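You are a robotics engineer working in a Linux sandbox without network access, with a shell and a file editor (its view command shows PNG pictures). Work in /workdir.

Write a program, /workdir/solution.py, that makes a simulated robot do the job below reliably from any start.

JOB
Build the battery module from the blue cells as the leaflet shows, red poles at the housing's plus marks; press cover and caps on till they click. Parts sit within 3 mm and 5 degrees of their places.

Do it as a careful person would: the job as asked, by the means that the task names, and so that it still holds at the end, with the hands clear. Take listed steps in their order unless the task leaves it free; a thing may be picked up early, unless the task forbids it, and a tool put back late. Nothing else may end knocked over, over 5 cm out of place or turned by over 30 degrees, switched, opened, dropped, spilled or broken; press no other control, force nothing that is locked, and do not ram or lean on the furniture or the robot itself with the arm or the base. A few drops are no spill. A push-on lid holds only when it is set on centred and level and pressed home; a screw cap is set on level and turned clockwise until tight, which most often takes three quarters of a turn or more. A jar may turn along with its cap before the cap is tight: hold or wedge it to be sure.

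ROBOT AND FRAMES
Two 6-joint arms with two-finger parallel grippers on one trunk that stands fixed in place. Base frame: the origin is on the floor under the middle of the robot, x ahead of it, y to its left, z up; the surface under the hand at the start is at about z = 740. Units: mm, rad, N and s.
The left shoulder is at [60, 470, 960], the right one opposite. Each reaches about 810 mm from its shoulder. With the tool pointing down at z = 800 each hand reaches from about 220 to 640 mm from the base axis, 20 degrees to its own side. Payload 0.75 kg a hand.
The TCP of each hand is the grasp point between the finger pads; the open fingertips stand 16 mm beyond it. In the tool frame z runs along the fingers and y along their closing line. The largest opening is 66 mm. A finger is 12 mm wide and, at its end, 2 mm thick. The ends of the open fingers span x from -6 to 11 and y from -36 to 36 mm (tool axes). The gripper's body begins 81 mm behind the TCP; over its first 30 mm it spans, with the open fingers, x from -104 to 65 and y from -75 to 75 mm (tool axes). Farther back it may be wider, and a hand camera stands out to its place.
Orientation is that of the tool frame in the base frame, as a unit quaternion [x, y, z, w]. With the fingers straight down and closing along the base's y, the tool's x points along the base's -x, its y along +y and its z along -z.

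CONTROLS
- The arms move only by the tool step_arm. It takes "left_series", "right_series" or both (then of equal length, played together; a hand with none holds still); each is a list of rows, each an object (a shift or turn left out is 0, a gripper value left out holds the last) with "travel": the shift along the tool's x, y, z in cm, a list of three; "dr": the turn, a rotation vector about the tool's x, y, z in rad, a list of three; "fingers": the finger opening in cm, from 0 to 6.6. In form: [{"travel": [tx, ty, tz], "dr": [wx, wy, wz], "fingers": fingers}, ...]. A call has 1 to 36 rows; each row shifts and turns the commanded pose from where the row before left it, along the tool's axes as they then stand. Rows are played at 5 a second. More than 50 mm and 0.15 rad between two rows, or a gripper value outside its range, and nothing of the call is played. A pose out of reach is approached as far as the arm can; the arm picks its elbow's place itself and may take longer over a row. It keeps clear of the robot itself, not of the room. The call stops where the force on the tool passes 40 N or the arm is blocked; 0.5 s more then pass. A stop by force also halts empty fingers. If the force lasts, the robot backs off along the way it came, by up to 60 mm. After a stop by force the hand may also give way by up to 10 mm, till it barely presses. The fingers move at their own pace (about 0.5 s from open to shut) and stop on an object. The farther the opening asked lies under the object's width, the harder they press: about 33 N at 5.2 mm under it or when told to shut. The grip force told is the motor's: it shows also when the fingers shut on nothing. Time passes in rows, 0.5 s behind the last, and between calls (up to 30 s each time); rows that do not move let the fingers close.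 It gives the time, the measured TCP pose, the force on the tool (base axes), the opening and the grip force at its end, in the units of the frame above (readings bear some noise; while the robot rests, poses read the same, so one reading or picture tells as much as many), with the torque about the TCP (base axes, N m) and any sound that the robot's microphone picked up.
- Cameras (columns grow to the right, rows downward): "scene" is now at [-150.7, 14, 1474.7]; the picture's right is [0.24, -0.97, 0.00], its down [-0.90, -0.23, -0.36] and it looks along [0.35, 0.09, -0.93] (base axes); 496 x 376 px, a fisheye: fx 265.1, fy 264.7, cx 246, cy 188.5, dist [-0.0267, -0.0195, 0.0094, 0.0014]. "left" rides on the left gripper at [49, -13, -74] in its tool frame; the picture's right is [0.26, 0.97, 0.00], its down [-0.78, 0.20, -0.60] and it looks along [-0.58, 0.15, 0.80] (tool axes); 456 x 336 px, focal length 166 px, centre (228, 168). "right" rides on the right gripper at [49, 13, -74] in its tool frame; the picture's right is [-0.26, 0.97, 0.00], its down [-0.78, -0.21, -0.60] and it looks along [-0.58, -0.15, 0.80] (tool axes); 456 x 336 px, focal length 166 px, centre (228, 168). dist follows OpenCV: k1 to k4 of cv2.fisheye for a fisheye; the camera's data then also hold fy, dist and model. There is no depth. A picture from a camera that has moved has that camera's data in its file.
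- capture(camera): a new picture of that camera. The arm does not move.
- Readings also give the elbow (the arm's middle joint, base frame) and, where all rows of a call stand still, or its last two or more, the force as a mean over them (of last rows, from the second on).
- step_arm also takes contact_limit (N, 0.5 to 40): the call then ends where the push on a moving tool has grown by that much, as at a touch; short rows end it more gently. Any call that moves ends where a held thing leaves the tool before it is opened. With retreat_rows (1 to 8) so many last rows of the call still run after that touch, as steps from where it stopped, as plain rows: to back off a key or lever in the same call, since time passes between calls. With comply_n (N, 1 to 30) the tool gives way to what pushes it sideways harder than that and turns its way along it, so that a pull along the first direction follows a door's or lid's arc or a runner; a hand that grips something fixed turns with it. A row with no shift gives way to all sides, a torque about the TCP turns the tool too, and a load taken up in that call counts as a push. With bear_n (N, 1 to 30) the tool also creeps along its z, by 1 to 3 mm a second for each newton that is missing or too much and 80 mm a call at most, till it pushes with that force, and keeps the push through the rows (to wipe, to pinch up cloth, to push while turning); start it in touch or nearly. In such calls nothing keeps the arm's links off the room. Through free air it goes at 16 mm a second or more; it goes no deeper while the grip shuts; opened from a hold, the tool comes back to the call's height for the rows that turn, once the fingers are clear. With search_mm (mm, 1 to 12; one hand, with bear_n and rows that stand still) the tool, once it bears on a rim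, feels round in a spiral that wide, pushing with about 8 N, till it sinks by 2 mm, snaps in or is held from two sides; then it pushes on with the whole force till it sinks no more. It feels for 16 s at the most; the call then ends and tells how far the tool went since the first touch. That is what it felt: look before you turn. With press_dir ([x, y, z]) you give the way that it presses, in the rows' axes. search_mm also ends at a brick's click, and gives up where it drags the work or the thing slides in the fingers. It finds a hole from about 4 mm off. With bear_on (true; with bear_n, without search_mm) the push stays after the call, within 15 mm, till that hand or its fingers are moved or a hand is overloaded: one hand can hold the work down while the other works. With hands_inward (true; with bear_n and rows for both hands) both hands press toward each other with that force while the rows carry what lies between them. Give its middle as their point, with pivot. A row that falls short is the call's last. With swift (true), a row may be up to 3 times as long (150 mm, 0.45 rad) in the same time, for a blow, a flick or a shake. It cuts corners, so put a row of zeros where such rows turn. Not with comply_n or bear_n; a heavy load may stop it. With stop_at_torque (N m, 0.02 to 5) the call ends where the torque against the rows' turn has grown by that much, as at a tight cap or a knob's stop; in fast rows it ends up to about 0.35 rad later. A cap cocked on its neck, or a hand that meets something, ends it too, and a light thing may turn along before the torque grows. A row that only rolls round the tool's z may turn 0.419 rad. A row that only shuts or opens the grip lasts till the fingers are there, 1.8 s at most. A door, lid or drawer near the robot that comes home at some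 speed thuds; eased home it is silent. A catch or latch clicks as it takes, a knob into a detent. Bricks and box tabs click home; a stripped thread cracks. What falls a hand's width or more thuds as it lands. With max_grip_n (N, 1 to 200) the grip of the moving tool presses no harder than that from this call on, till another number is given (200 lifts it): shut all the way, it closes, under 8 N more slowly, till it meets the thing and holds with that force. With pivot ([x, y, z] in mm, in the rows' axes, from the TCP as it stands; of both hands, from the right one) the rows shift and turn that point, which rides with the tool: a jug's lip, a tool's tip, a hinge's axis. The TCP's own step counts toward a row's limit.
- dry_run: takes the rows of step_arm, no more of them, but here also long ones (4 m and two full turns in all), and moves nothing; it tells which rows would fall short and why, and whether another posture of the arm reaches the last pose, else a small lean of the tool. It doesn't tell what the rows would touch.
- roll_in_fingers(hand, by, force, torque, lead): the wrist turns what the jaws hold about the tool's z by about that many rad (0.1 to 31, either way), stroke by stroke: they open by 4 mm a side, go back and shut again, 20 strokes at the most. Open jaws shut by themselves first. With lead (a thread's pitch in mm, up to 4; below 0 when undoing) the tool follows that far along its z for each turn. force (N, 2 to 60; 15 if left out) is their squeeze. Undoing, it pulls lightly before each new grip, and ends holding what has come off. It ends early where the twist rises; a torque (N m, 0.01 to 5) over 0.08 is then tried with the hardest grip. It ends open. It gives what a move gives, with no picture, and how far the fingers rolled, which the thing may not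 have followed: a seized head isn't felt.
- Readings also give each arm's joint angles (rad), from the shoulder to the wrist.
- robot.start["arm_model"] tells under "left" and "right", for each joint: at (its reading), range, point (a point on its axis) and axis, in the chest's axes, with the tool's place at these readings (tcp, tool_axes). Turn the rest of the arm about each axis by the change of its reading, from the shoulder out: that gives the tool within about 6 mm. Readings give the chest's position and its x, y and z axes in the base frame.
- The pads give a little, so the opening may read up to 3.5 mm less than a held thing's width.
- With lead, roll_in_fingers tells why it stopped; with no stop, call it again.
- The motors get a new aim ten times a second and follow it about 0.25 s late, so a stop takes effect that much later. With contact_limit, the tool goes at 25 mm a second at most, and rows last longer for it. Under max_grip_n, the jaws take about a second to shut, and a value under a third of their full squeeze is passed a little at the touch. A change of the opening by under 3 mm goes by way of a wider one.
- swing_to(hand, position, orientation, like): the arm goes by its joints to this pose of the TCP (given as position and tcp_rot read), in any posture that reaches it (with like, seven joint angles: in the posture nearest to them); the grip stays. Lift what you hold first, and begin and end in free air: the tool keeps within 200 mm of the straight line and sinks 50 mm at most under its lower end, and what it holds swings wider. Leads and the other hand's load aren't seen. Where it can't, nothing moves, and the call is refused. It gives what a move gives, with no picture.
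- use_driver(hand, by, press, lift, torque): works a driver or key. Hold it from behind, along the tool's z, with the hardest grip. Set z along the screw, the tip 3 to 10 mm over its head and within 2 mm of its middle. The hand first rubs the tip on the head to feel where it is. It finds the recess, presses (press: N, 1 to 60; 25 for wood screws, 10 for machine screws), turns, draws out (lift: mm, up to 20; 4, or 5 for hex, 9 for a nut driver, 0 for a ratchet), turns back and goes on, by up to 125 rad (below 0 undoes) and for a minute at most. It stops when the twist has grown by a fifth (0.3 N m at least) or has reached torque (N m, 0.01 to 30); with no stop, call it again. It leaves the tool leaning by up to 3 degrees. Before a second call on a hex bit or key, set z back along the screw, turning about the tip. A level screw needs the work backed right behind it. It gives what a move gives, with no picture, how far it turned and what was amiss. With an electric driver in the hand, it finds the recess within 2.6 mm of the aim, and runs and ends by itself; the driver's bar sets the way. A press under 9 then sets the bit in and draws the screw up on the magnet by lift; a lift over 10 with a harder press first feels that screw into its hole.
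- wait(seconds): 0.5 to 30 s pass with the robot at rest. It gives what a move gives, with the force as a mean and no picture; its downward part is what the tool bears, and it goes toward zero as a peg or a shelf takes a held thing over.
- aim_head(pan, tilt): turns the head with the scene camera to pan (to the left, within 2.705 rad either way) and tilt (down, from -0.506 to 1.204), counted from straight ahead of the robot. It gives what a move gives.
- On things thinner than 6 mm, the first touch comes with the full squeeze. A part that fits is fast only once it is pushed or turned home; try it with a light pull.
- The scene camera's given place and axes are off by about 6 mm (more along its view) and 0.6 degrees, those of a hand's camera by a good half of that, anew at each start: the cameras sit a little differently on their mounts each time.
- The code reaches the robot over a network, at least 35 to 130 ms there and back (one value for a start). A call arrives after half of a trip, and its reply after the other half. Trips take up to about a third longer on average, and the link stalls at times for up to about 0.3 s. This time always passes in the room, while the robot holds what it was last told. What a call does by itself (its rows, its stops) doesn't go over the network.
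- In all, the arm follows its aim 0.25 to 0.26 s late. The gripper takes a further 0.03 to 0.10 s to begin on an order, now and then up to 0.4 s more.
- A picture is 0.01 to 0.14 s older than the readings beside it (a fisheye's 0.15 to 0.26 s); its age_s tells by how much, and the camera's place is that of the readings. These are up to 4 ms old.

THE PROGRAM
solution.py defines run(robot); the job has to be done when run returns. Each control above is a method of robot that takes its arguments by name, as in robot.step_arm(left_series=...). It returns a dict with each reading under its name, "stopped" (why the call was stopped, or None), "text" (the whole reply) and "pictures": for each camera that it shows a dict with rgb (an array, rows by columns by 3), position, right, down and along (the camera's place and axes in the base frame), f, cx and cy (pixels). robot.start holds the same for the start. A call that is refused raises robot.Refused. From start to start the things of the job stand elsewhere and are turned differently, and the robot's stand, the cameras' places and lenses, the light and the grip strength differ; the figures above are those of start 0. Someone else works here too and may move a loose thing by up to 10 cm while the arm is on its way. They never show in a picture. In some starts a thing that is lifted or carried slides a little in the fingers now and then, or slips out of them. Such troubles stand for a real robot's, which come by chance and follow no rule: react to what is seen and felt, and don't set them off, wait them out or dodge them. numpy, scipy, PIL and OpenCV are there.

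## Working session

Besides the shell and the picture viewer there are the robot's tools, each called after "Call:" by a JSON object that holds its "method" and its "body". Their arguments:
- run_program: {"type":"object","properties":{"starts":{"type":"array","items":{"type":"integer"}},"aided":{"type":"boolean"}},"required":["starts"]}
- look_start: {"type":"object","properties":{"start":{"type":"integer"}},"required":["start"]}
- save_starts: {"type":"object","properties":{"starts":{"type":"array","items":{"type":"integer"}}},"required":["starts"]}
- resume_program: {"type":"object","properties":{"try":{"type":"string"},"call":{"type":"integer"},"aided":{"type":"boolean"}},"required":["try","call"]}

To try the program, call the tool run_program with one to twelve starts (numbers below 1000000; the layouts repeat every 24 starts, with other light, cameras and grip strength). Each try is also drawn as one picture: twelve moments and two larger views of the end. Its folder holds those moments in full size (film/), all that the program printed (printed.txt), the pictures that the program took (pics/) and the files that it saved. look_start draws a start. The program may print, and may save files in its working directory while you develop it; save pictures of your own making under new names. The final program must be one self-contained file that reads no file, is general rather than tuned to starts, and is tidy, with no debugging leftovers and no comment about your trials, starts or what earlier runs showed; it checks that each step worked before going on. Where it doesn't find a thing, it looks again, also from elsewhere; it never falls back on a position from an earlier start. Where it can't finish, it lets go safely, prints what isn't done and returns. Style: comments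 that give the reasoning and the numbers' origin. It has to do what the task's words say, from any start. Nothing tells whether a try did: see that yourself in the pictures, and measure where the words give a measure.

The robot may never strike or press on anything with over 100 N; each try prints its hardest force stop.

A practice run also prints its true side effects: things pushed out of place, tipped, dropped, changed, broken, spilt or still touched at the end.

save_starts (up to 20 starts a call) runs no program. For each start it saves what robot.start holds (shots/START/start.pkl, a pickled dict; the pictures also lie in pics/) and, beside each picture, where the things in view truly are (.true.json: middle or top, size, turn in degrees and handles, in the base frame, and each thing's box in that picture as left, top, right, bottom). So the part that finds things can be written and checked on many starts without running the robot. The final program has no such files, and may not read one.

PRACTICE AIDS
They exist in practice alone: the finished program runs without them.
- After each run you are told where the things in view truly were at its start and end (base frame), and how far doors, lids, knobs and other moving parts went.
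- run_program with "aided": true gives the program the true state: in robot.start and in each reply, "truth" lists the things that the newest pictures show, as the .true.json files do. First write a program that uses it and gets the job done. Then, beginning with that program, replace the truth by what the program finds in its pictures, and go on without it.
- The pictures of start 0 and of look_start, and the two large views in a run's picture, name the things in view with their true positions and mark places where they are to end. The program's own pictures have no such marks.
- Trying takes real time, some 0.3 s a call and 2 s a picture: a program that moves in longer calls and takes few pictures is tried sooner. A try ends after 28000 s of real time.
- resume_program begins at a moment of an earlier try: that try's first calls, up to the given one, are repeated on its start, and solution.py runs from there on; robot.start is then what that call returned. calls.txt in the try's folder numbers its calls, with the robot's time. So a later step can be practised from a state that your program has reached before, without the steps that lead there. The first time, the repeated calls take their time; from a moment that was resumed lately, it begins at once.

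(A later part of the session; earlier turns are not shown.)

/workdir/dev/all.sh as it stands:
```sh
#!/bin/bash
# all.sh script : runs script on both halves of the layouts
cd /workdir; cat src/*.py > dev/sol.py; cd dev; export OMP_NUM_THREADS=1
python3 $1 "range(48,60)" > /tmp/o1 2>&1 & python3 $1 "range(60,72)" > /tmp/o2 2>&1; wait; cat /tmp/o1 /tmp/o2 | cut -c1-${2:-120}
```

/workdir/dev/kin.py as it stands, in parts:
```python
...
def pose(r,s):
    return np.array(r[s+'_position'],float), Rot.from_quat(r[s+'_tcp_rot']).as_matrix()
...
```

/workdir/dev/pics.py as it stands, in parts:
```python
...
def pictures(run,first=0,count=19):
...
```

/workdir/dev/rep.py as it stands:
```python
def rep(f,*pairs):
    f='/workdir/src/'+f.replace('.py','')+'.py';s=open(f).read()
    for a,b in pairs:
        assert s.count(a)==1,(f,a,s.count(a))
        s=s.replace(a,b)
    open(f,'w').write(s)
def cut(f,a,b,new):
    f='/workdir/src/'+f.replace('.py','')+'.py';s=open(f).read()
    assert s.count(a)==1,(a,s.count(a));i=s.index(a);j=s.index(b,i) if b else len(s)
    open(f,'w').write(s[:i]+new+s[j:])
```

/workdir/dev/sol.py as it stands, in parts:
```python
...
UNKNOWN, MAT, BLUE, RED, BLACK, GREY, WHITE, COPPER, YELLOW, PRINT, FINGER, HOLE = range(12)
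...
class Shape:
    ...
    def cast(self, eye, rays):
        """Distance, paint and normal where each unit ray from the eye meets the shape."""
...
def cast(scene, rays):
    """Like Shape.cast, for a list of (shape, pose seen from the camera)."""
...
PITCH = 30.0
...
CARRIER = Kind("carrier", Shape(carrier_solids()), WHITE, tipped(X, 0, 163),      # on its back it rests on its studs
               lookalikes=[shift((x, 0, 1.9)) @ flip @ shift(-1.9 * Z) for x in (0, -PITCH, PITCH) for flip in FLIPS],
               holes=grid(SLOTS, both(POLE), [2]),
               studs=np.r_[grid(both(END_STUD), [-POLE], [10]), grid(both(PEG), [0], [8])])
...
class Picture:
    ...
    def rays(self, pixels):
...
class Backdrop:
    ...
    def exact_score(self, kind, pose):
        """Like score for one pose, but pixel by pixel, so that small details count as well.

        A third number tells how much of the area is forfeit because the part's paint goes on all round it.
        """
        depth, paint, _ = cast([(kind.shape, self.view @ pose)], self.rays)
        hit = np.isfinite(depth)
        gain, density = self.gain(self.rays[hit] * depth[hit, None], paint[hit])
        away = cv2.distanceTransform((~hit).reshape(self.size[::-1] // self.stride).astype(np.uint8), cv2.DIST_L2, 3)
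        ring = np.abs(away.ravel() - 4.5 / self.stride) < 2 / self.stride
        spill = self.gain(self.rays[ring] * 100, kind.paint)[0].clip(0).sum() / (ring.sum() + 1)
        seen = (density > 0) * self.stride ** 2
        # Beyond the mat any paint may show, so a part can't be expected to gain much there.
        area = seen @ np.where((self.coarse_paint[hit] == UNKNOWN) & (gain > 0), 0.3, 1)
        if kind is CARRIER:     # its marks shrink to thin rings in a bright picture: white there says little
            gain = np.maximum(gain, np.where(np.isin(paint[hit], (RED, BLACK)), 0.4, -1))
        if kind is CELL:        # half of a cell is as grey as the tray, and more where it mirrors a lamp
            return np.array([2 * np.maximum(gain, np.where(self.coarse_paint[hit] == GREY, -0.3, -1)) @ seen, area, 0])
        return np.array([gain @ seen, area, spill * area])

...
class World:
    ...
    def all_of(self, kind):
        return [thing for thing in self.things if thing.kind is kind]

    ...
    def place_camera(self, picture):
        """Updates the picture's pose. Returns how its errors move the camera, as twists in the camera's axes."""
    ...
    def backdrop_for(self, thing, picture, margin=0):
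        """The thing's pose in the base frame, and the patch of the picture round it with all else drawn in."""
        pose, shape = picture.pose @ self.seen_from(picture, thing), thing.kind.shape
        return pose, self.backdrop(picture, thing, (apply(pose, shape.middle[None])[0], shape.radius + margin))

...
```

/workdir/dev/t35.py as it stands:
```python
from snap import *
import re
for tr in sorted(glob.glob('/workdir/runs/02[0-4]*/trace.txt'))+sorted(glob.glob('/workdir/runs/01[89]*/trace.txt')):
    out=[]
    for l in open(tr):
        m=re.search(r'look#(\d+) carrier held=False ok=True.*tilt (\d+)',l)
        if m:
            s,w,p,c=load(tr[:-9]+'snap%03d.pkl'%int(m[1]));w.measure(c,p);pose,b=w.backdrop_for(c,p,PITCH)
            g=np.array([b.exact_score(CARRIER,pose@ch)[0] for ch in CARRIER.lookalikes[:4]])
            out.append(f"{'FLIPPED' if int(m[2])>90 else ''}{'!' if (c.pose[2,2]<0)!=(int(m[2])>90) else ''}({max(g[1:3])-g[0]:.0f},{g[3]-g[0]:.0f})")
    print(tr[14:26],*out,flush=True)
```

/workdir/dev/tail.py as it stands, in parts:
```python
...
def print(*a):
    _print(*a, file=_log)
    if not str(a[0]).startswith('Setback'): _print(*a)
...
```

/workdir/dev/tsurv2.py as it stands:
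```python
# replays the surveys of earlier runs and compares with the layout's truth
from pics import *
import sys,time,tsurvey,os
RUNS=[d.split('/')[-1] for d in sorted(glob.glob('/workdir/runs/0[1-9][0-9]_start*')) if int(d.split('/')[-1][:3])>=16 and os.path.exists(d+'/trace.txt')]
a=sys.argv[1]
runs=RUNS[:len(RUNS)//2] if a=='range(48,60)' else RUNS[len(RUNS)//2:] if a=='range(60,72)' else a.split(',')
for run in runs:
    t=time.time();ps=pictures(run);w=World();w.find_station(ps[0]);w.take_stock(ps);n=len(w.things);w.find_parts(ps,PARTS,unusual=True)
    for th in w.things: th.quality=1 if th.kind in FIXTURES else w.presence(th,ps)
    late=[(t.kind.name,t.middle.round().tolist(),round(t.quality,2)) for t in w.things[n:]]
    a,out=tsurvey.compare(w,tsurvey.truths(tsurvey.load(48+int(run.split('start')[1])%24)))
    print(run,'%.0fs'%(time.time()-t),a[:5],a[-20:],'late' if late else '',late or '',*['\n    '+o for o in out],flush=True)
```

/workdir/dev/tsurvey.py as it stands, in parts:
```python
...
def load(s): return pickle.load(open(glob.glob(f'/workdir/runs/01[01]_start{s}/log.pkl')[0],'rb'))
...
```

View /tmp/m.png

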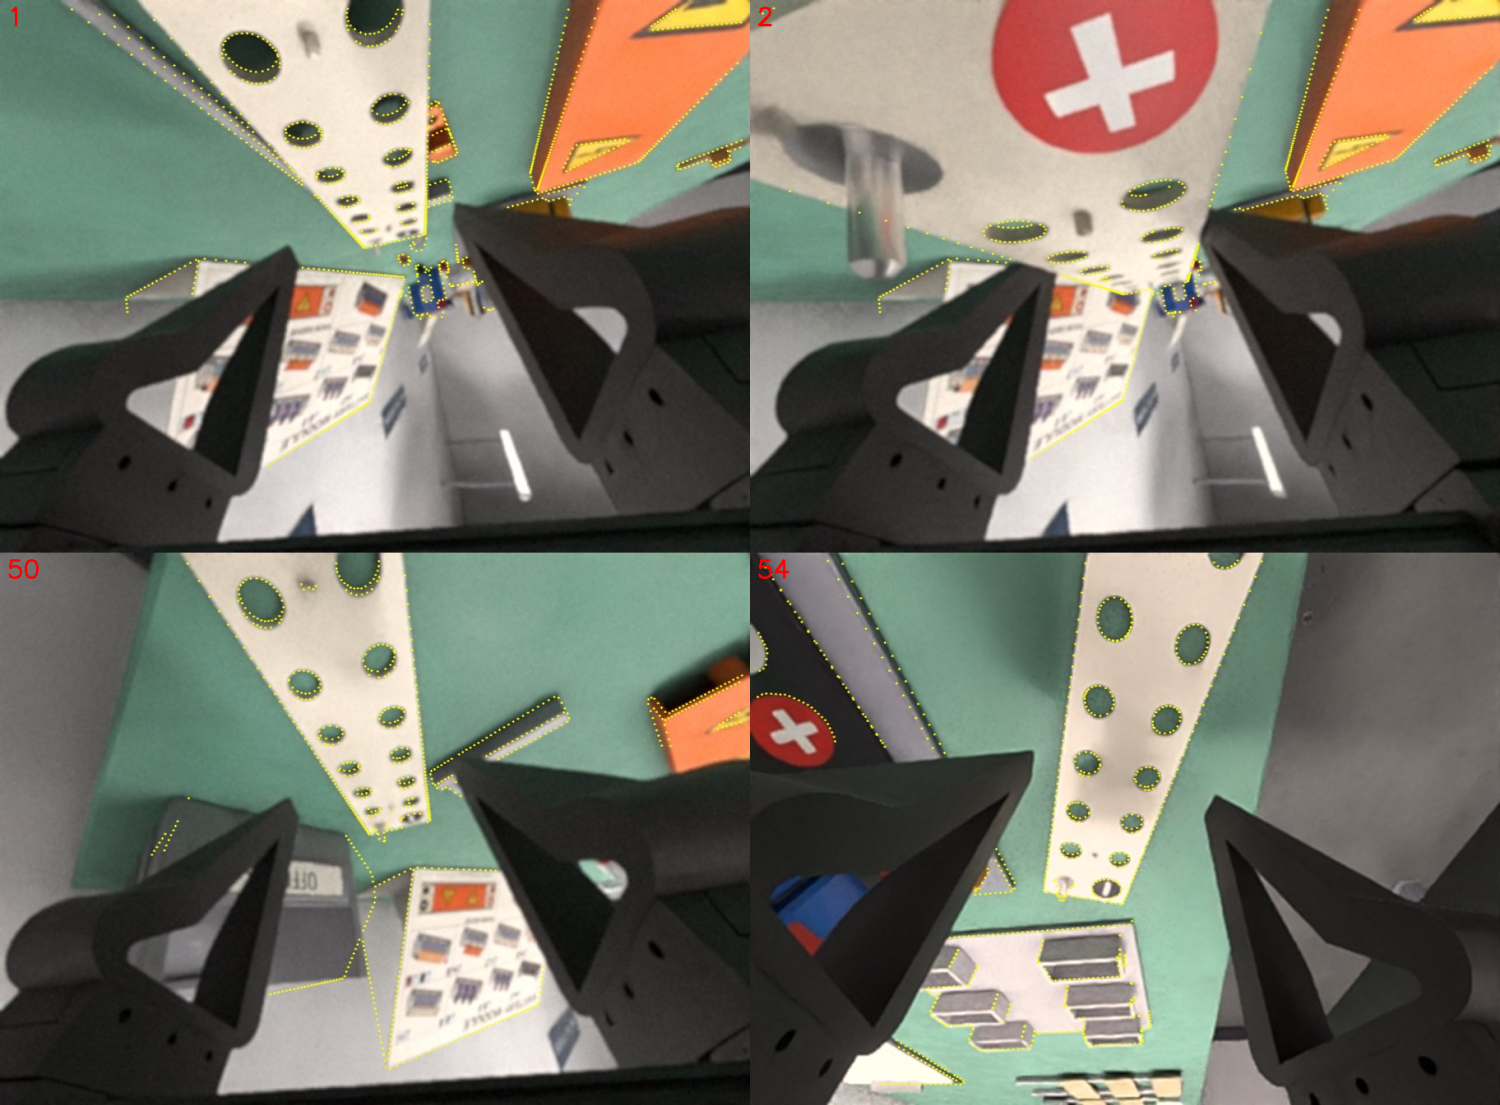

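```bash
cd /workdir/dev; export OMP_NUM_THREADS=1; cat > t36.py <<'E'
from pics import *
import sys,os
def variants(b,pose):
    kind=CARRIER
    depth,paint,_=cast([(kind.shape,b.view@pose)],b.rays);hit=np.isfinite(depth)
    gain,density=b.gain(b.rays[hit]*depth[hit,None],paint[hit]);seen=(density>0)*b.stride**2
    m=np.isin(paint[hit],(RED,BLACK));out=[gain@seen]
    for l in (0,.4): out.append(np.maximum(gain,np.where(m,l,-1))@seen)
    for k in (3,5):
        im=np.full(len(hit),-1,np.float32);im[hit]=np.where(m,gain,-1)
        d=cv2.dilate(im.reshape(b.size[::-1]//b.stride),np.ones((k,k))).ravel()[hit]
        out.append(np.where(m,d,gain)@seen)
    # white does not speak against a mark, but a mark speaks against white
    return out
def margins(w,c,ps):
    g=0
    for p in ps:
        w.place_camera(p);pose,b=w.backdrop_for(c,p,PITCH)
        g=g+np.array([variants(b,pose@ch) for ch in CARRIER.lookalikes])
    return g
if __name__=='__main__':
  R=[d for d in sorted(glob.glob('/workdir/runs/02[0-4]_start*')) if os.path.exists(d+'/trace.txt') and os.path.exists(d+'/snap001.pkl')]
  for d in R[int(sys.argv[1])::2]:
    run=d.split('/')[-1]
    s,w,p,_=load(d+'/snap001.pkl');c=w.all_of(CARRIER)
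    if not c: continue
    c=c[0];ps=pictures(run)
    g=margins(w,c,ps);g=g-g[0]
    print(run,'up%.1f'%c.pose[2,2],'flip',g[1:3].max(0).round(),'turn',g[3].round(),'shift',g[4:].max(0).round(),flush=True)
E
(python3 t36.py 0 > /tmp/o1 2>&1 & python3 t36.py 1 > /tmp/o2 2>&1; wait); sort /tmp/o1 /tmp/o2 | cut -c1-170
```

```text
020_start161 up1.0 flip [ -719.  -895. -1021. -1095. -1161.] turn [-1589. -1299. -1116. -1943. -2001.] shift [-4026. -3793. -3664. -4112. -3955.]
020_start162 up1.0 flip [-1574. -1688. -1812. -1969. -2003.] turn [-3112. -2183. -1839. -3484. -3496.] shift [-7387. -6530. -6093. -7612. -7474.]
020_start163 up1.0 flip [-402. -476. -580. -609. -669.] turn [-1001.  -694.  -582. -1200. -1256.] shift [-2534. -2403. -2328. -2740. -2801.]
020_start164 up1.0 flip [-629. -726. -837. -938. -963.] turn [-1570. -1165. -1016. -1878. -1895.] shift [-3839. -3872. -3772. -4148. -4173.]
020_start166 up1.0 flip [-1754. -1861. -1955. -2062. -2083.] turn [-2982. -2548. -2267. -3287. -3308.] shift [-6251. -6257. -5982. -6558. -6579.]
020_start168 up1.0 flip [-1337. -1470. -1613. -1808. -1839.] turn [-2935. -2359. -2060. -3405. -3437.] shift [-8003. -7085. -6703. -8309. -8135.]
020_start169 up1.0 flip [ -782.  -909. -1017. -1064. -1136.] turn [-1737. -1360. -1161. -2009. -2078.] shift [-3720. -3372. -3191. -3771. -3626.]
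020_start170 up1.0 flip [-1500. -1651. -1812. -2005. -2038.] turn [-3230. -2456. -2096. -3730. -3763.] shift [-7589. -7087. -6761. -8093. -7950.]
020_start171 up1.0 flip [ -918. -1082. -1248. -1309. -1362.] turn [-2863. -1985. -1598. -3219. -3254.] shift [-6761. -6245. -5847. -6946. -6623.]
020_start173 up1.0 flip [-1004. -1081. -1150. -1227. -1240.] turn [-1906. -1554. -1340. -2111. -2120.] shift [-3778. -3449. -3276. -3703. -3477.]
020_start178 up1.0 flip [-1002. -1089. -1205. -1146. -1156.] turn [-2196. -1718. -1448. -2339. -2350.] shift [-4787. -4284. -3913. -4930. -4941.]
020_start191 up1.0 flip [-1854. -2042. -2269. -2594. -2666.] turn [-3421. -2710. -2430. -4160. -4229.] shift [-9278. -8584. -8193. -9967. -9879.]
021_start192 up1.0 flip [-1524. -1653. -1793. -1939. -1976.] turn [-2974. -2447. -2164. -3389. -3426.] shift [-8156. -7353. -7010. -8446. -8291.]
021_start194 up1.0 flip [-1286. -1428. -1602. -1776. -1842.] turn [-2992. -2203. -1854. -3477. -3534.] shift [-7523. -6930. -6621. -8013. -8050.]
021_start195 up1.0 flip [ -742.  -912. -1100. -1232. -1331.] turn [-2608. -1766. -1416. -3066. -3145.] shift [-6520. -6027. -5806. -7010. -6796.]
021_start197 up1.0 flip [ -868.  -955. -1039. -1058. -1104.] turn [-1801. -1444. -1244. -1974. -2018.] shift [-3407. -3071. -2895. -3347. -3129.]
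021_start199 up1.0 flip [ -870. -1048. -1233. -1382. -1452.] turn [-2390. -1774. -1522. -2890. -2960.] shift [-6045. -6127. -5938. -6556. -6627.]
021_start200 up1.0 flip [-1055. -1206. -1355. -1531. -1588.] turn [-3049. -2258. -1837. -3526. -3582.] shift [-7941. -7593. -7211. -8418. -8474.]
021_start202 up1.0 flip [ -977. -1074. -1199. -1137. -1157.] turn [-2122. -1663. -1411. -2282. -2302.] shift [-4520. -4092. -3791. -4680. -4700.]
021_start204 up1.0 flip [-240. -419. -620. -632. -760.] turn [-1181.  -680.  -570. -1561. -1680.] shift [-3657. -3318. -3218. -4044. -4073.]
021_start205 up1.0 flip [-533. -702. -837. -904. -965.] turn [-1181.  -759.  -593. -1537. -1578.] shift [-2968. -2762. -2552. -3173. -3029.]
021_start207 up1.0 flip [-1470. -1659. -1826. -2009. -2052.] turn [-3066. -2302. -1960. -3590. -3633.] shift [-5005. -4567. -4367. -5266. -5046.]
021_start214 up1.0 flip [-1581. -1689. -1823. -1926. -1957.] turn [-2862. -2396. -2142. -3204. -3233.] shift [-6127. -6094. -5815. -6472. -6503.]
021_start215 up1.0 flip [-2098. -2207. -2344. -2527. -2544.] turn [-3925. -3039. -2627. -4353. -4370.] shift [-9697. -8798. -8309. -9862. -9502.]
024_start241 up1.0 flip [ -542.  -740.  -887. -1002. -1059.] turn [-1484. -1175. -1004. -1927. -1983.] shift [-3498. -3226. -3082. -3755. -3554.]
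024_start243 up-1.0 flip [ 34. 361. 623. 685. 832.] turn [2. 2. 2. 2. 2.] shift [-6527. -5710. -5175. -6393. -6098.]
024_start245 up1.0 flip [ -853.  -946. -1029. -1076. -1119.] turn [-1854. -1480. -1258. -2060. -2098.] shift [-3565. -3244. -3050. -3509. -3285.]
024_start247 up1.0 flip [ -864. -1039. -1234. -1341. -1457.] turn [-2497. -1842. -1578. -2966. -3081.] shift [-6344. -6440. -6252. -6821. -6937.]
024_start249 up1.0 flip [-1139. -1337. -1491. -1569. -1670.] turn [-2232. -1947. -1774. -2663. -2764.] shift [-5440. -5282. -5203. -5642. -5553.]
024_start251 up1.0 flip [-1024. -1130. -1234. -1269. -1314.] turn [-1862. -1519. -1327. -2091. -2129.] shift [-4227. -3977. -3765. -4302. -4125.]
024_start253 up1.0 flip [ -778.  -878.  -990. -1042. -1089.] turn [-1531. -1017.  -812. -1777. -1802.] shift [-3067. -2941. -2759. -3275. -3096.]
024_start255 up1.0 flip [-1717. -1852. -1979. -2141. -2169.] turn [-3194. -2460. -2124. -3605. -3632.] shift [-5405. -4838. -4553. -5477. -5170.]
024_start257 up1.0 flip [-1228. -1337. -1446. -1518. -1543.] turn [-2036. -1692. -1509. -2307. -2326.] shift [-4219. -3885. -3654. -4252. -4025.]
024_start259 up1.0 flip [-248. -354. -482. -478. -560.] turn [ -979.  -676.  -575. -1203. -1281.] shift [-2659. -2569. -2509. -2889. -2971.]
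024_start261 up1.0 flip [ -960. -1109. -1291. -1479. -1556.] turn [-2818. -2005. -1687. -3337. -3414.] shift [-7266. -6828. -6581. -7785. -7862.]
024_start263 up1.0 flip [-2204. -2334. -2486. -2706. -2719.] turn [-4030. -3197. -2802. -4532. -4542.] shift [-10090.  -9322.  -8850. -10592. -10183.]
```

```bash
cd /workdir/dev; export OMP_NUM_THREADS=1; cat > /tmp/e.py <<'E'
from rep import rep
rep('c_pictures',("""        if kind is CARRIER:     # its marks shrink to thin rings in a bright picture: white there says little
            gain = np.maximum(gain, np.where(np.isin(paint[hit], (RED, BLACK)), 0.4, -1))
""","""        if kind is CARRIER:     # in a bright picture its marks shrink to thin rings, so what shows of them counts wider
            marks, image = np.isin(paint[hit], (RED, BLACK)), np.full(len(hit), -1, np.float32)
            image[hit] = np.where(marks, gain, -1)
            gain = np.where(marks, cv2.dilate(image.reshape(away.shape), np.ones((5, 5))).ravel()[hit], gain)
"""))
E
PYTHONPATH=. python3 /tmp/e.py; cat ../src/*.py > sol.py; time python3 t35.py | cut -c1-260
```

```text
020_start161 (-424,-658) (-413,-545)
020_start162 (-244,-447) (-395,-507)
020_start163 (-332,-541) (-369,-471)
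020_start164 (-700,-1170) (-837,-1059)
020_start166 (-808,-1665) (-751,-1176)
020_start168 (-70,-158) (-73,-114)
020_start169 (-795,-1338) (-768,-1002)
020_start170 (-398,-659) (-395,-630) (-406,-535)
020_start171 (-97,-217) (-161,-332) (-1655,-3069) (-245,-404) (-272,-437) (-794,-1348) (-799,-1344) (-344,-627) (-351,-499)
020_start173 (-395,-601) (-366,-482)
020_start178 (-229,-443) (-521,-722) (-638,-1203) (-671,-950)
020_start191 (-409,-710) (-518,-513)
021_start192 (-82,-167) (-79,-122)
021_start194 (-333,-566) (-392,-494)
021_start195 (-688,-886) (-694,-1060) (-246,-443) (-292,-389)
021_start197 (-346,-606) (-326,-500) (-136,-197) (-157,-207)
021_start199 (-515,-913) (-567,-1010) (-156,-300) (-150,-218)
021_start200 (-1054,-1327) (-1136,-1252)
021_start202 (-253,-478) (-246,-474) (-714,-1131) (-792,-1037)
021_start204 (-117,-184) (-84,-132)
021_start205
021_start207 (-760,-1264) (-805,-994)
021_start214 (-971,-1967) (-729,-1157)
021_start215 (-326,-605) (-102,-240) (-900,-973)
022_start50/
022_start55/
022_start58/
022_start63/
024_start241 (-724,-1229) (-723,-938)
024_start243 !(-16,0) FLIPPED(-52,0) FLIPPED(-939,0) (-46,-140) (22,-87) (-120,-314) (-279,-375)
024_start245 (-385,-599) (-353,-477)
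024_start247 (-536,-980) (-465,-920) (-503,-1115) (-519,-775)
024_start249 (-550,-878) (-536,-688)
024_start251 (-378,-637) (-402,-485)
024_start253 (-1263,-2102) (-1231,-1820) (-1457,-1713) (-1476,-1745)
024_start255 (-715,-1152) (-672,-868)
024_start257 (-369,-602) (-379,-502)
024_start259 (-328,-581) (-357,-482)
024_start261 (-220,-435) (-232,-460) (-662,-1156) (-888,-728)
024_start263 (-499,-912) (-690,-1170) (-751,-1033)
018_start120 (-88,-185) (-82,-132)
018_start121 (-674,-1280) (-748,-1068)
018_start122 (-371,-624) (-441,-558)
018_start123 (-614,-910) (-784,-912) (-188,-381) (-237,-328)
018_start128 (-1,-394) (-150,-306) (-1476,-3124) FLIPPED(-897,-4) FLIPPED(-331,0) FLIPPED(-358,0) FLIPPED(-533,0) FLIPPED(-336,0) FLIPPED(-219,0) FLIPPED(-168,0)
018_start131 (-395,-630) (-339,-443)
018_start133 (-1414,-2104) (-1300,-1792)
018_start134 (-328,-586)
018_start135 (-655,-1029) (-773,-980)
018_start136 (-1443,-2475) (-1435,-2003)
018_start141 (-233,-454) (-192,-447) (-125,-292) (-120,-193)
018_start143 (-385,-705) (-457,-589)
019_start148 (-1776,-3010) (-1735,-2417)
019_start149 (-357,-564) (-294,-478) (-131,-242) (-147,-222)
019_start150 (-1363,-2004) (-111,-369) (-385,-713) (-1061,-1962) (-713,-1141) (-725,-959)
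019_start151 (-946,-1132) (-940,-1058) (-350,-580) (-384,-531)
019_start152 (-1292,-1931) (-1414,-1733)
019_start153 (-490,-821) (-453,-561)
019_start154 (-244,-474) (-277,-460) (-709,-1071) (-848,-1101)
019_start155 (-370,-625) (-416,-526)
019_start156 (-667,-657) (-459,-513)
019_start157 (-1291,-2156) (-1213,-1550) (-1371,-1594)
019_start158 (-298,-509) (-318,-403)
019_start167 (-419,-761) (-551,-616)
real	2m31.773s
user	2m30.930s
sys	0m0.421s
```

```bash
cd /workdir/dev; (./all.sh tsurv2.py 170 > /tmp/reg.txt 2>&1 &) ; grep -n -E "Setback|UNEXPL|SEARCHED|ROOM|PUSH|END|ok=False|DOUBT" ../runs/024_start263/trace.txt | cut -c1-200; cat ../runs/023_start248/printed.txt
```

```text
50: DOUBT black cap [ 282.4 -119.9  749.8] 0.36 0.60
52: PUSH copper strap [606.9  -0.7 744.9] 117.01 inf
53: ROOM copper strap [607.  -1. 745.] up1.00 right cost 123.0 home False stop [363. 143.] rough True w15 lean 37
85:Setback: stopped in row 7 (left hand): the held thing left the tool; the commanded pose is now the measured one
93:SEARCHED cell [454.7 297.3   0. ] -> [([598.0, 181.0, 789.0], np.float64(1.0)), ([760.0, 311.0, 789.0], np.float64(1.0)), ([640.0, 301.0, 790.0], np.float64(1.0)), ([458.0, 384.0, 796.0], np.float6
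262: PUSH cell [398.2 308.9 771. ] 156.84 152.02
264:Setback: the cell can't be reached
272:SEARCHED cell [398.2 308.9 771. ] -> [([398.0, 310.0, 770.0], np.float64(-0.05))]  true [-258.  -91.   24.] yaw 0 tilt 90 err [-0.9 -0.5 -0.5]
273: PUSH cell [397.7 309.9 769.6] 130.30 151.45
302:Setback: the cell lies otherwise than was thought
359:Setback: the carrier lies otherwise than was thought
391:    look#61 copper strap held=False ok=False pres -0.98 agree 0.00/0.00/-1.00/-1.00 d [0. 0. 0.] [0. 0. 0.] true [ -48. -123.   -1.] yaw 78 tilt 0 err [-44.4  -0.8  -0.1]
392:Setback: the copper strap is not where it was
440:SEARCHED copper strap [367.2 143.1 759. ] -> [([381.0, -263.0, 745.0], np.float64(1.0)), ([365.0, -407.0, 745.0], np.float64(1.0)), ([324.0, -332.0, 745.0], np.float64(1.0)), ([368.0, 99.0, 745.0]
554:Setback: the fingers don't get down to the copper strap
569:Setback: the fingers don't get down to the copper strap
619:Setback: the silver strap lies otherwise than was thought
769:END cpu 190 calls 481
Setback: something is in the way of the left hand
Setback: stopped in row 7 (left hand): the held thing left the tool; the commanded pose is now the measured one
Setback: stopped in row 7 (left hand): the held thing left the tool; the commanded pose is now the measured one
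Setback: the black cap does not go into its place
Setback: the black cap is not where it was
Setback: the black cap can't be built in as it is held
Setback: the fingers shut to 0.0 mm, not on the black cap
Setback: the black cap lies otherwise than was thought
Setback: the fingers shut to 0.0 mm, not on the black cap
Setback: the black cap is not where it was
Setback: the black cap does not go into its place
The module is built.
```

```bash
cd /workdir; wc -l src/*; cat src/g_job.py | head -330
```

```text
   154 src/a_geometry.py
   242 src/b_shapes.py
   269 src/c_pictures.py
   574 src/d_world.py
   301 src/e_plans.py
   206 src/f_arms.py
   486 src/g_job.py
  2232 total


# ------------------------------------------------------------------------------------------------------------- the job

def hand_pose(side, x, y, z, yaw, lean):
    """A pose given for the left hand, mirrored for the right one."""
    sign = 1 if side == "left" else -1
    return shift((x, sign * y, z)) @ turn(Z, sign * yaw * DEG) @ turn(Y, -lean * DEG) @ DOWN


PARKED = (220, 560, 1080, 30, 0)
# Views that between them show the whole mat from two sides or more, and turn every joint so that its zero can be told.
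TOUR = ((370, 140, 980, -15, 8), (330, 110, 970, -125, -5), (470, 250, 980, -90, 10), (520, 110, 980, -50, 28),
        (600, 230, 1020, -15, 22), (560, 330, 1020, 110, -8), (540, 450, 1020, 0, 0), (350, 400, 990, 20, -12),
        (300, 300, 990, -140, -15))
FINGERTIPS = TIP + grid([0], both(10), [0])
VIEWS = pinches([(0, 0, 0)], range(0, 360, 30), (0, 15, 30, 45), 66, 66)
VIEWS.poses = VIEWS.poses @ shift((40, 0, -170))    # from there the spot shows well clear of the fingers
CAPS = (RED_CAP, BLACK_CAP)
PRESSED = (COVER,) + CAPS
RUN_UP = 15.0           # joints stick in short moves, so a part is lined up while it comes down this far


@dataclass(eq=False)
class Step:
    """One part of the leaflet, at its place in the housing's axes."""
    kind: Kind
    place: tuple
    yaws: tuple                 # degrees; all of these are right
    entry: float                # how far above its place it first meets the module
    part: Thing = None

    @property
    def lift(self):
        return 112 if self.kind is CELL else self.entry + RUN_UP    # a cell has to pass over the studs of the others

    @property
    def marks(self):
        """The points by which the part's place is judged."""
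        return self.kind.studs if self.kind is CELL else self.kind.holes


def leaflet():
    """Cells 1, 3 and 5 red pole forward, 2, 4 and 6 the other way; the straps then join all six in a row."""
    steps = [Step(CELL, (SLOTS[slot], 0, FLOOR), (180 * (slot % 2),), 45) for slot in (0, 2, 4, 1, 3, 5)]
    steps.append(Step(CARRIER, (0, 0, 94), (0,), 11))
    steps += [Step(COPPER_STRAP, (x, POLE, 98.7), (0, 180), 6.5) for x in (-60, 0, 60)]
    steps += [Step(COPPER_STRAP, (x, -POLE, 98.7), (0, 180), 6.5) for x in both(30)]
    steps += [Step(SILVER_STRAP, (x, -POLE, 98.7), (0, 180), 13.5) for x in both(90)]
    steps.append(Step(COVER, (0, 0, 98), (0, 180), 10))
    return steps + [Step(kind, (x, -POLE, 100.7), tuple(range(0, 360, 20)), 11.5)
                    for kind, x in zip(CAPS, both(END_STUD))]


def squared(kind, pose, gap):
    """A part's pose in the tool once the jaws have shut.

    They turn its nearest pair of faces flat against them, unless their gap tells that it has stuck askew.
    """
    closing = pose[1, :3]
    faces = np.eye(3)[np.abs(closing).argmax()]
    if kind in CAPS and not faces[2]:
        faces = unit(closing * (1, 1, 0))
    normal = pose[:3, :3] @ faces * np.sign(faces @ closing)
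    flat = shift(TIP) @ turn(unit(np.cross(normal, Y)), np.arccos(min(normal[1], 1))) @ shift(-TIP) @ pose
    if gap > np.ptp(apply(flat, kind.shape.corners)[:, 1]) + 2.5:
        return pose
    return shift(-apply(flat, kind.shape.middle[None])[0, 1] * Y) @ flat


class Job:
    def __init__(self, robot):
        self.robot, self.world, self.palette = robot, World(), Palette()
        self.arms = {side: Arm(robot, self.world, side) for side in SIDES}
        self.steps = leaflet()
        self.lost = []          # kinds of parts that went astray, each with the spot where it was last known

    # ---- looking

    def park(self, side):
        arm, pose = self.arms[side], hand_pose(side, *PARKED)
        if np.abs(arm.off(pose, FINGERTIPS)).max() > 40:
            arm.travel(pose)

    def use(self, side):
        """Only one arm is over the table at a time."""
        self.park(SIDES[side == "left"])
        return self.arms[side]

    def overview(self):
        for side in SIDES:
            self.park(side)
        picture = Picture("scene", self.robot.capture(camera="scene")["pictures"]["scene"], self.palette, None)
        self.world.place_camera(picture)
        return picture

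    def tour(self, variety=0):
        """Pictures from all views of the TOUR, each turned at random by up to so many degrees."""
        for side in SIDES:
            arm = self.use(side)
            for view in TOUR:
                poses = hand_pose(side, *view) @ turn(Z, self.world.rng.uniform(-variety, variety, 3) * DEG)
                arm.travel(poses[strain(self.world.joints(side, poses)).argmin()], 66)
                yield arm.capture()

    def look_round(self, spot):
        """Pictures of a spot from up to three sides, by the hand that gets there best."""
        relief, place = self.world.relief(), shift((*spot[:2], np.clip(spot[2], TABLE + 20, TABLE + 70)))
        costs = {side: effort(self.world, relief, side, VIEWS, place[None], 0).reshape(3, -1) for side in SIDES}
        side = min(SIDES, key=lambda side: np.minimum(costs[side].min(1), 20).sum())
        for poses, sector in zip(VIEWS.poses.reshape(3, -1, 4, 4), costs[side]):
            if sector.min() < HOPELESS:
                self.use(side).travel(place @ poses[sector.argmin()], 66)
                yield self.arms[side].capture()

    def observed(self, pictures):
        pictures = list(pictures)
        for picture in pictures:
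            self.world.observe(picture)
        return pictures

    def find_missing(self, kinds, pictures, near=None):
        """Finds missing parts in the pictures. What these bear out only weakly is looked at from close by."""
        world = self.world
        for _ in range(3):
            known = world.things.copy()
            world.find_parts(pictures, kinds, near=near, unusual=True)
            doubtful = [part for part in world.things if part not in known and world.presence(part, pictures) < 0.5]
            for part in doubtful:
                close = self.observed(self.look_round(part.middle))
                note("DOUBT", part.kind.name, part.middle, world.presence(part, pictures), world.presence(part, close))
                world.weed_out([part], close)
                pictures = pictures + close
            if all(part in world.things for part in doubtful):
                return

    def survey(self, pans):
        self.world.things.clear()
        self.robot.aim_head(pan=next(pans), tilt=0.85)
        picture = self.overview()
        self.world.find_station(picture)
        pictures = [picture, *self.tour()]
        self.world.take_stock(pictures)
        self.find_missing(PARTS, pictures)
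        return True

    def search(self, kind, spot=None):
        """Looks for missing parts of a kind: round the spot where one was last, then over the whole mat."""
        pictures = []
        if spot is not None and self.world.missing(kind):
            pictures = self.observed(self.look_round(spot))
            self.find_missing([kind], pictures, (spot, 150))
        if self.world.missing(kind):
            self.find_missing([kind], pictures + self.observed(self.tour(25)))

    def look(self, arm, part):
        """Measures a part, and all else in view, with the hand's camera. Returns whether the part is there."""
        return self.world.measure(part, arm.capture())

    def forget(self, part, spot):
        """Drops a part from the world; it is looked for anew, round the spot, before anything else is done."""
        self.world.things.remove(part)
        self.lost.append((part.kind, spot))

    def lose(self, part, spot, why, tries=1):
        self.forget(part, spot)
        raise Setback(f"the {part.kind.name} {why}", tries)

    # ---- where parts belong

    def places(self, step):
        """The poses at which a step's part may end, fitted to the studs as they truly stand."""
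        housing, pose = self.world.housing.pose, shift(step.place)
        if step.kind is not CELL:
            studs = np.vstack([apply(inv(housing) @ done.part.pose, done.kind.studs)[:, :2]
                               for done in self.steps if done.part and done.kind.studs is not None] + [np.zeros(2)])
            holes = step.kind.holes[:, :2]
            misses = studs[None] - (holes + step.place[:2])[:, None]
            misses = misses[np.arange(len(holes)), np.linalg.norm(misses, axis=2).argmin(1)]
            if np.abs(misses).max() < 6:
                rows = np.vstack([[(1, 0, -y), (0, 1, x)] for x, y in holes])
                x, y, yaw = np.linalg.lstsq(rows, misses.ravel(), rcond=None)[0]
                pose = pose @ shift((x, y, 0)) @ turn(Z, yaw)
        return housing @ pose @ turn(Z, np.array(step.yaws) * DEG)

    def goals(self, step):
        """Where the hand needs room: fingers that reach below the carrier may stop on the cells and let it drop."""
        return shift((OVERREACH + 3) * Z * (step.kind is CARRIER)) @ self.places(step)

    def misfit(self, step, pose):
        """Below 1 where a part at this pose sits in its place. On a stud or rim it would be 4 mm higher or more."""
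        misses = np.abs(apply(pose, step.marks) - apply(self.places(step), step.marks)) / (3.5, 3.5, 3)
        return max(misses.max((1, 2)).min(), np.arccos(min(pose[2, 2], 1)) / (10 * DEG))

    def on_module(self, part):
        return (np.abs(apply(inv(self.world.housing.pose), part.middle[None])[0, :2]) < (125, 38)).all()

    # ---- handling

    def pick(self, leg):
        arm, part, grasp = self.use(leg.side), leg.part, leg.grasp.poses[0]
        part.failed_picks += 1
        if part.failed_picks > 4:
            self.world.mirages.append(part.middle)
            self.lose(part, None, "may not be there at all")
        planned = part.pose @ grasp
        arm.travel(shift(HOVER * Z) @ planned, leg.grasp.opening)
        if not self.look(arm, part):
            self.lose(part, planned[:3, 3], "is not where it was")
        target = part.pose @ grasp
        if (np.abs(apply(target, FINGERTIPS) - apply(planned, FINGERTIPS)).max() > 7
                or strain(self.world.joints(arm.side, target)) > 1.3):
            raise Setback(f"the {part.kind.name} lies otherwise than was thought")
        try:
            self.take_hold(arm, leg, target)
        except Setback:
            self.world.mishaps.append(target)
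            arm.grip(leg.grasp.opening)
            arm.rise(max(target[2, 3] + HOVER - arm.tool[2, 3], RUN_UP))
            raise
        part.pose, part.hand, arm.held = squared(part.kind, inv(arm.tool) @ part.pose, arm.gap), arm.side, part
        part.failed_picks, arm.opening = 0, min(max(leg.grasp.opening, arm.gap + 5), 66)
        self.world.doubt(part, spread((1, 0.5, 1), (1.5, 3, 1.5)))
        arm.rise(HOVER)
        self.check_hold(arm)
        return arm

    def take_hold(self, arm, leg, target):
        """Lowers the open fingers round a part and shuts them."""
        part, allowance = leg.part, -0.7 * Z    # they had better graze the mat than miss the edge of a thin part
        depth = apply(part.pose, part.kind.shape.corners)[:, 2].max() - apply(target, TIP[None])[0, 2]
        for _ in range(3):
            arm.lower(shift(allowance) @ target, min(depth + RUN_UP, HOVER), 2 * CREEP)
            miss = arm.off(target, TIP[None])[0]
            if np.abs(miss[:2]).max() < 2.2 and miss[2] < (0.8 if part.kind is CARRIER else 2) or miss[2] > 20:
                break
            allowance = allowance - np.clip(miss, -4, 4) / 2
        # A rough grasp will do as long as the fingertips get past the part's top.
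        if np.abs(miss[:2]).max() > 4.5 or miss[2] > max(4.5, (depth - 3) * leg.grasp.rough):
            raise Setback(f"the fingers don't get down to the {part.kind.name}")
        arm.grip(0)
        if not 0.45 * leg.grasp.width < arm.gap < leg.grasp.width + (7.5 if leg.grasp.rough else 6):
            raise Setback(f"the fingers shut to {arm.gap:.1f} mm, not on the {part.kind.name}")

    def check_hold(self, arm):
        """Measures anew how the part sits in the fingers, since it may slide at any time."""
        if arm.gap < 4 or not self.look(arm, arm.held):
            raise Setback(f"the {arm.held.kind.name} doesn't sit in the hand as it should")

    def holding(self, arm):
        return Grasps(inv(arm.held.pose)[None], np.zeros(1), arm.gap, arm.opening)

    def easiest(self, arm, poses, lift=HOVER):
        """Which of the poses the held part is best brought to, and at what cost."""
        costs = effort(self.world, self.world.relief(), arm.side, self.holding(arm), poses, lift)[0]
        return costs.argmin(), costs.min()

    def let_go(self, arm):
        """Opens the fingers, rises, and looks at the part where it stays."""
        part = arm.held
        part.pose, part.hand, arm.held = arm.tool @ part.pose, None, None
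        self.world.doubt(part, spread(1, 1.5))
        arm.grip(arm.opening)
        arm.rise(HOVER)
        if not (self.look(arm, part) or any(self.world.measure(part, view) for view in self.look_round(part.middle))):
            self.lose(part, part.middle, "did not stay where it was put")

    def put_down(self, arm, stop=None):
        """Sets the held part on the mat: at the planned stop, or else as nearly upright as the hand can hold it."""
        part = arm.held
        for tilt in (0, 20, 40, 60, 90, 180):
            if stop is None or self.easiest(arm, stop[None])[1] >= HOPELESS:
                stops = free_places(self.world, self.world.relief(), part.kind, 6000, tilt)
                stop = stops[self.easiest(arm, stops)[0]]
        arm.travel(shift(HOVER * Z) @ stop @ inv(part.pose))
        self.look(arm, part)
        arm.lower(shift(-Z) @ stop @ inv(part.pose), HOVER - RUN_UP, 2 * CREEP)
        self.let_go(arm)

    def push(self, part, side, start, end):
        """Pushes a part over the mat with the shut fingertips; it has run into something if they lag by 15 mm."""
        arm = self.use(side)
        self.world.mishaps.append(start)        # should this push not help, another one is tried next
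        arm.travel(shift(HOVER * Z) @ start, 0)
        self.world.observe(arm.capture())
        arm.lower(start, HOVER - RUN_UP, 2 * CREEP)
        for share in (0.1, 0.4, 0.7, 1):
            pose = shift(share * (end - start)[:3, 3]) @ start
            if arm.play(arm.line(pose), 2 * CREEP) or np.abs(arm.off(pose, TIP[None])).max() > 15:
                break
        self.forget(part, part.middle + (arm.tool - start)[:3, 3])
        arm.rise(HOVER)

    def build_in(self, arm, step):
        part = arm.held
        choice, cost = self.easiest(arm, self.goals(step), step.lift)
        if cost >= DARING:
            self.world.mishaps.append(self.places(step)[choice] @ inv(part.pose))
            raise Setback(f"the {part.kind.name} can't be built in as it is held")

        def drop():
            """Fingers that reach below the carrier stop on the cells; it falls the rest of the way."""
            tips = apply(inv(part.pose), finger_points([0], [arm.gap]))
            return max(0, -tips[:, 2].min()) if step.kind is CARRIER else 0

        def above(height):
            return shift((height + drop()) * Z) @ self.places(step)[choice] @ inv(part.pose)

        def miss():
            return arm.off(above(0), apply(part.pose, step.marks)).mean(0)

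        arm.travel(above(step.lift))
        if step.kind is CELL:
            self.check_hold(arm)
            arm.move(arm.line(above(step.lift - 6), above(step.entry + RUN_UP)))
        # A cell first goes only 12 mm into its slot: if it lands on the rim instead, it pushes with about 10 N.
        depth = step.entry - 12 if step.kind is CELL else -2
        arm.sounds = ""
        for attempt, sway in enumerate((0, 0, 2.5, -2.5, 0)):
            self.check_hold(arm)
            # Seen from above, a cell's tilt between the pads is vague, and its foot with it: both sides are tried.
            aside = shift(sway * np.cross(arm.tool[:3, 1], Z) * (step.kind is CELL))
            arm.lower(aside @ above(depth), step.entry + 3 - depth, CREEP)
            note("down", arm.off(above(max(depth, 0)), apply(part.pose, step.marks)).mean(0))
            if attempt and step.kind in SMALL + PRESSED and miss()[2] > 3 and "snap" not in arm.sounds:
                arm.feel_for_hole()
                note("searched", arm.off(above(max(depth, 0)), apply(part.pose, step.marks)).mean(0))
            if step.kind is CELL and miss()[2] < step.entry - 5:
                arm.play(arm.line(above(-2)), GENTLE)
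                if miss()[2] > 2.5:
```

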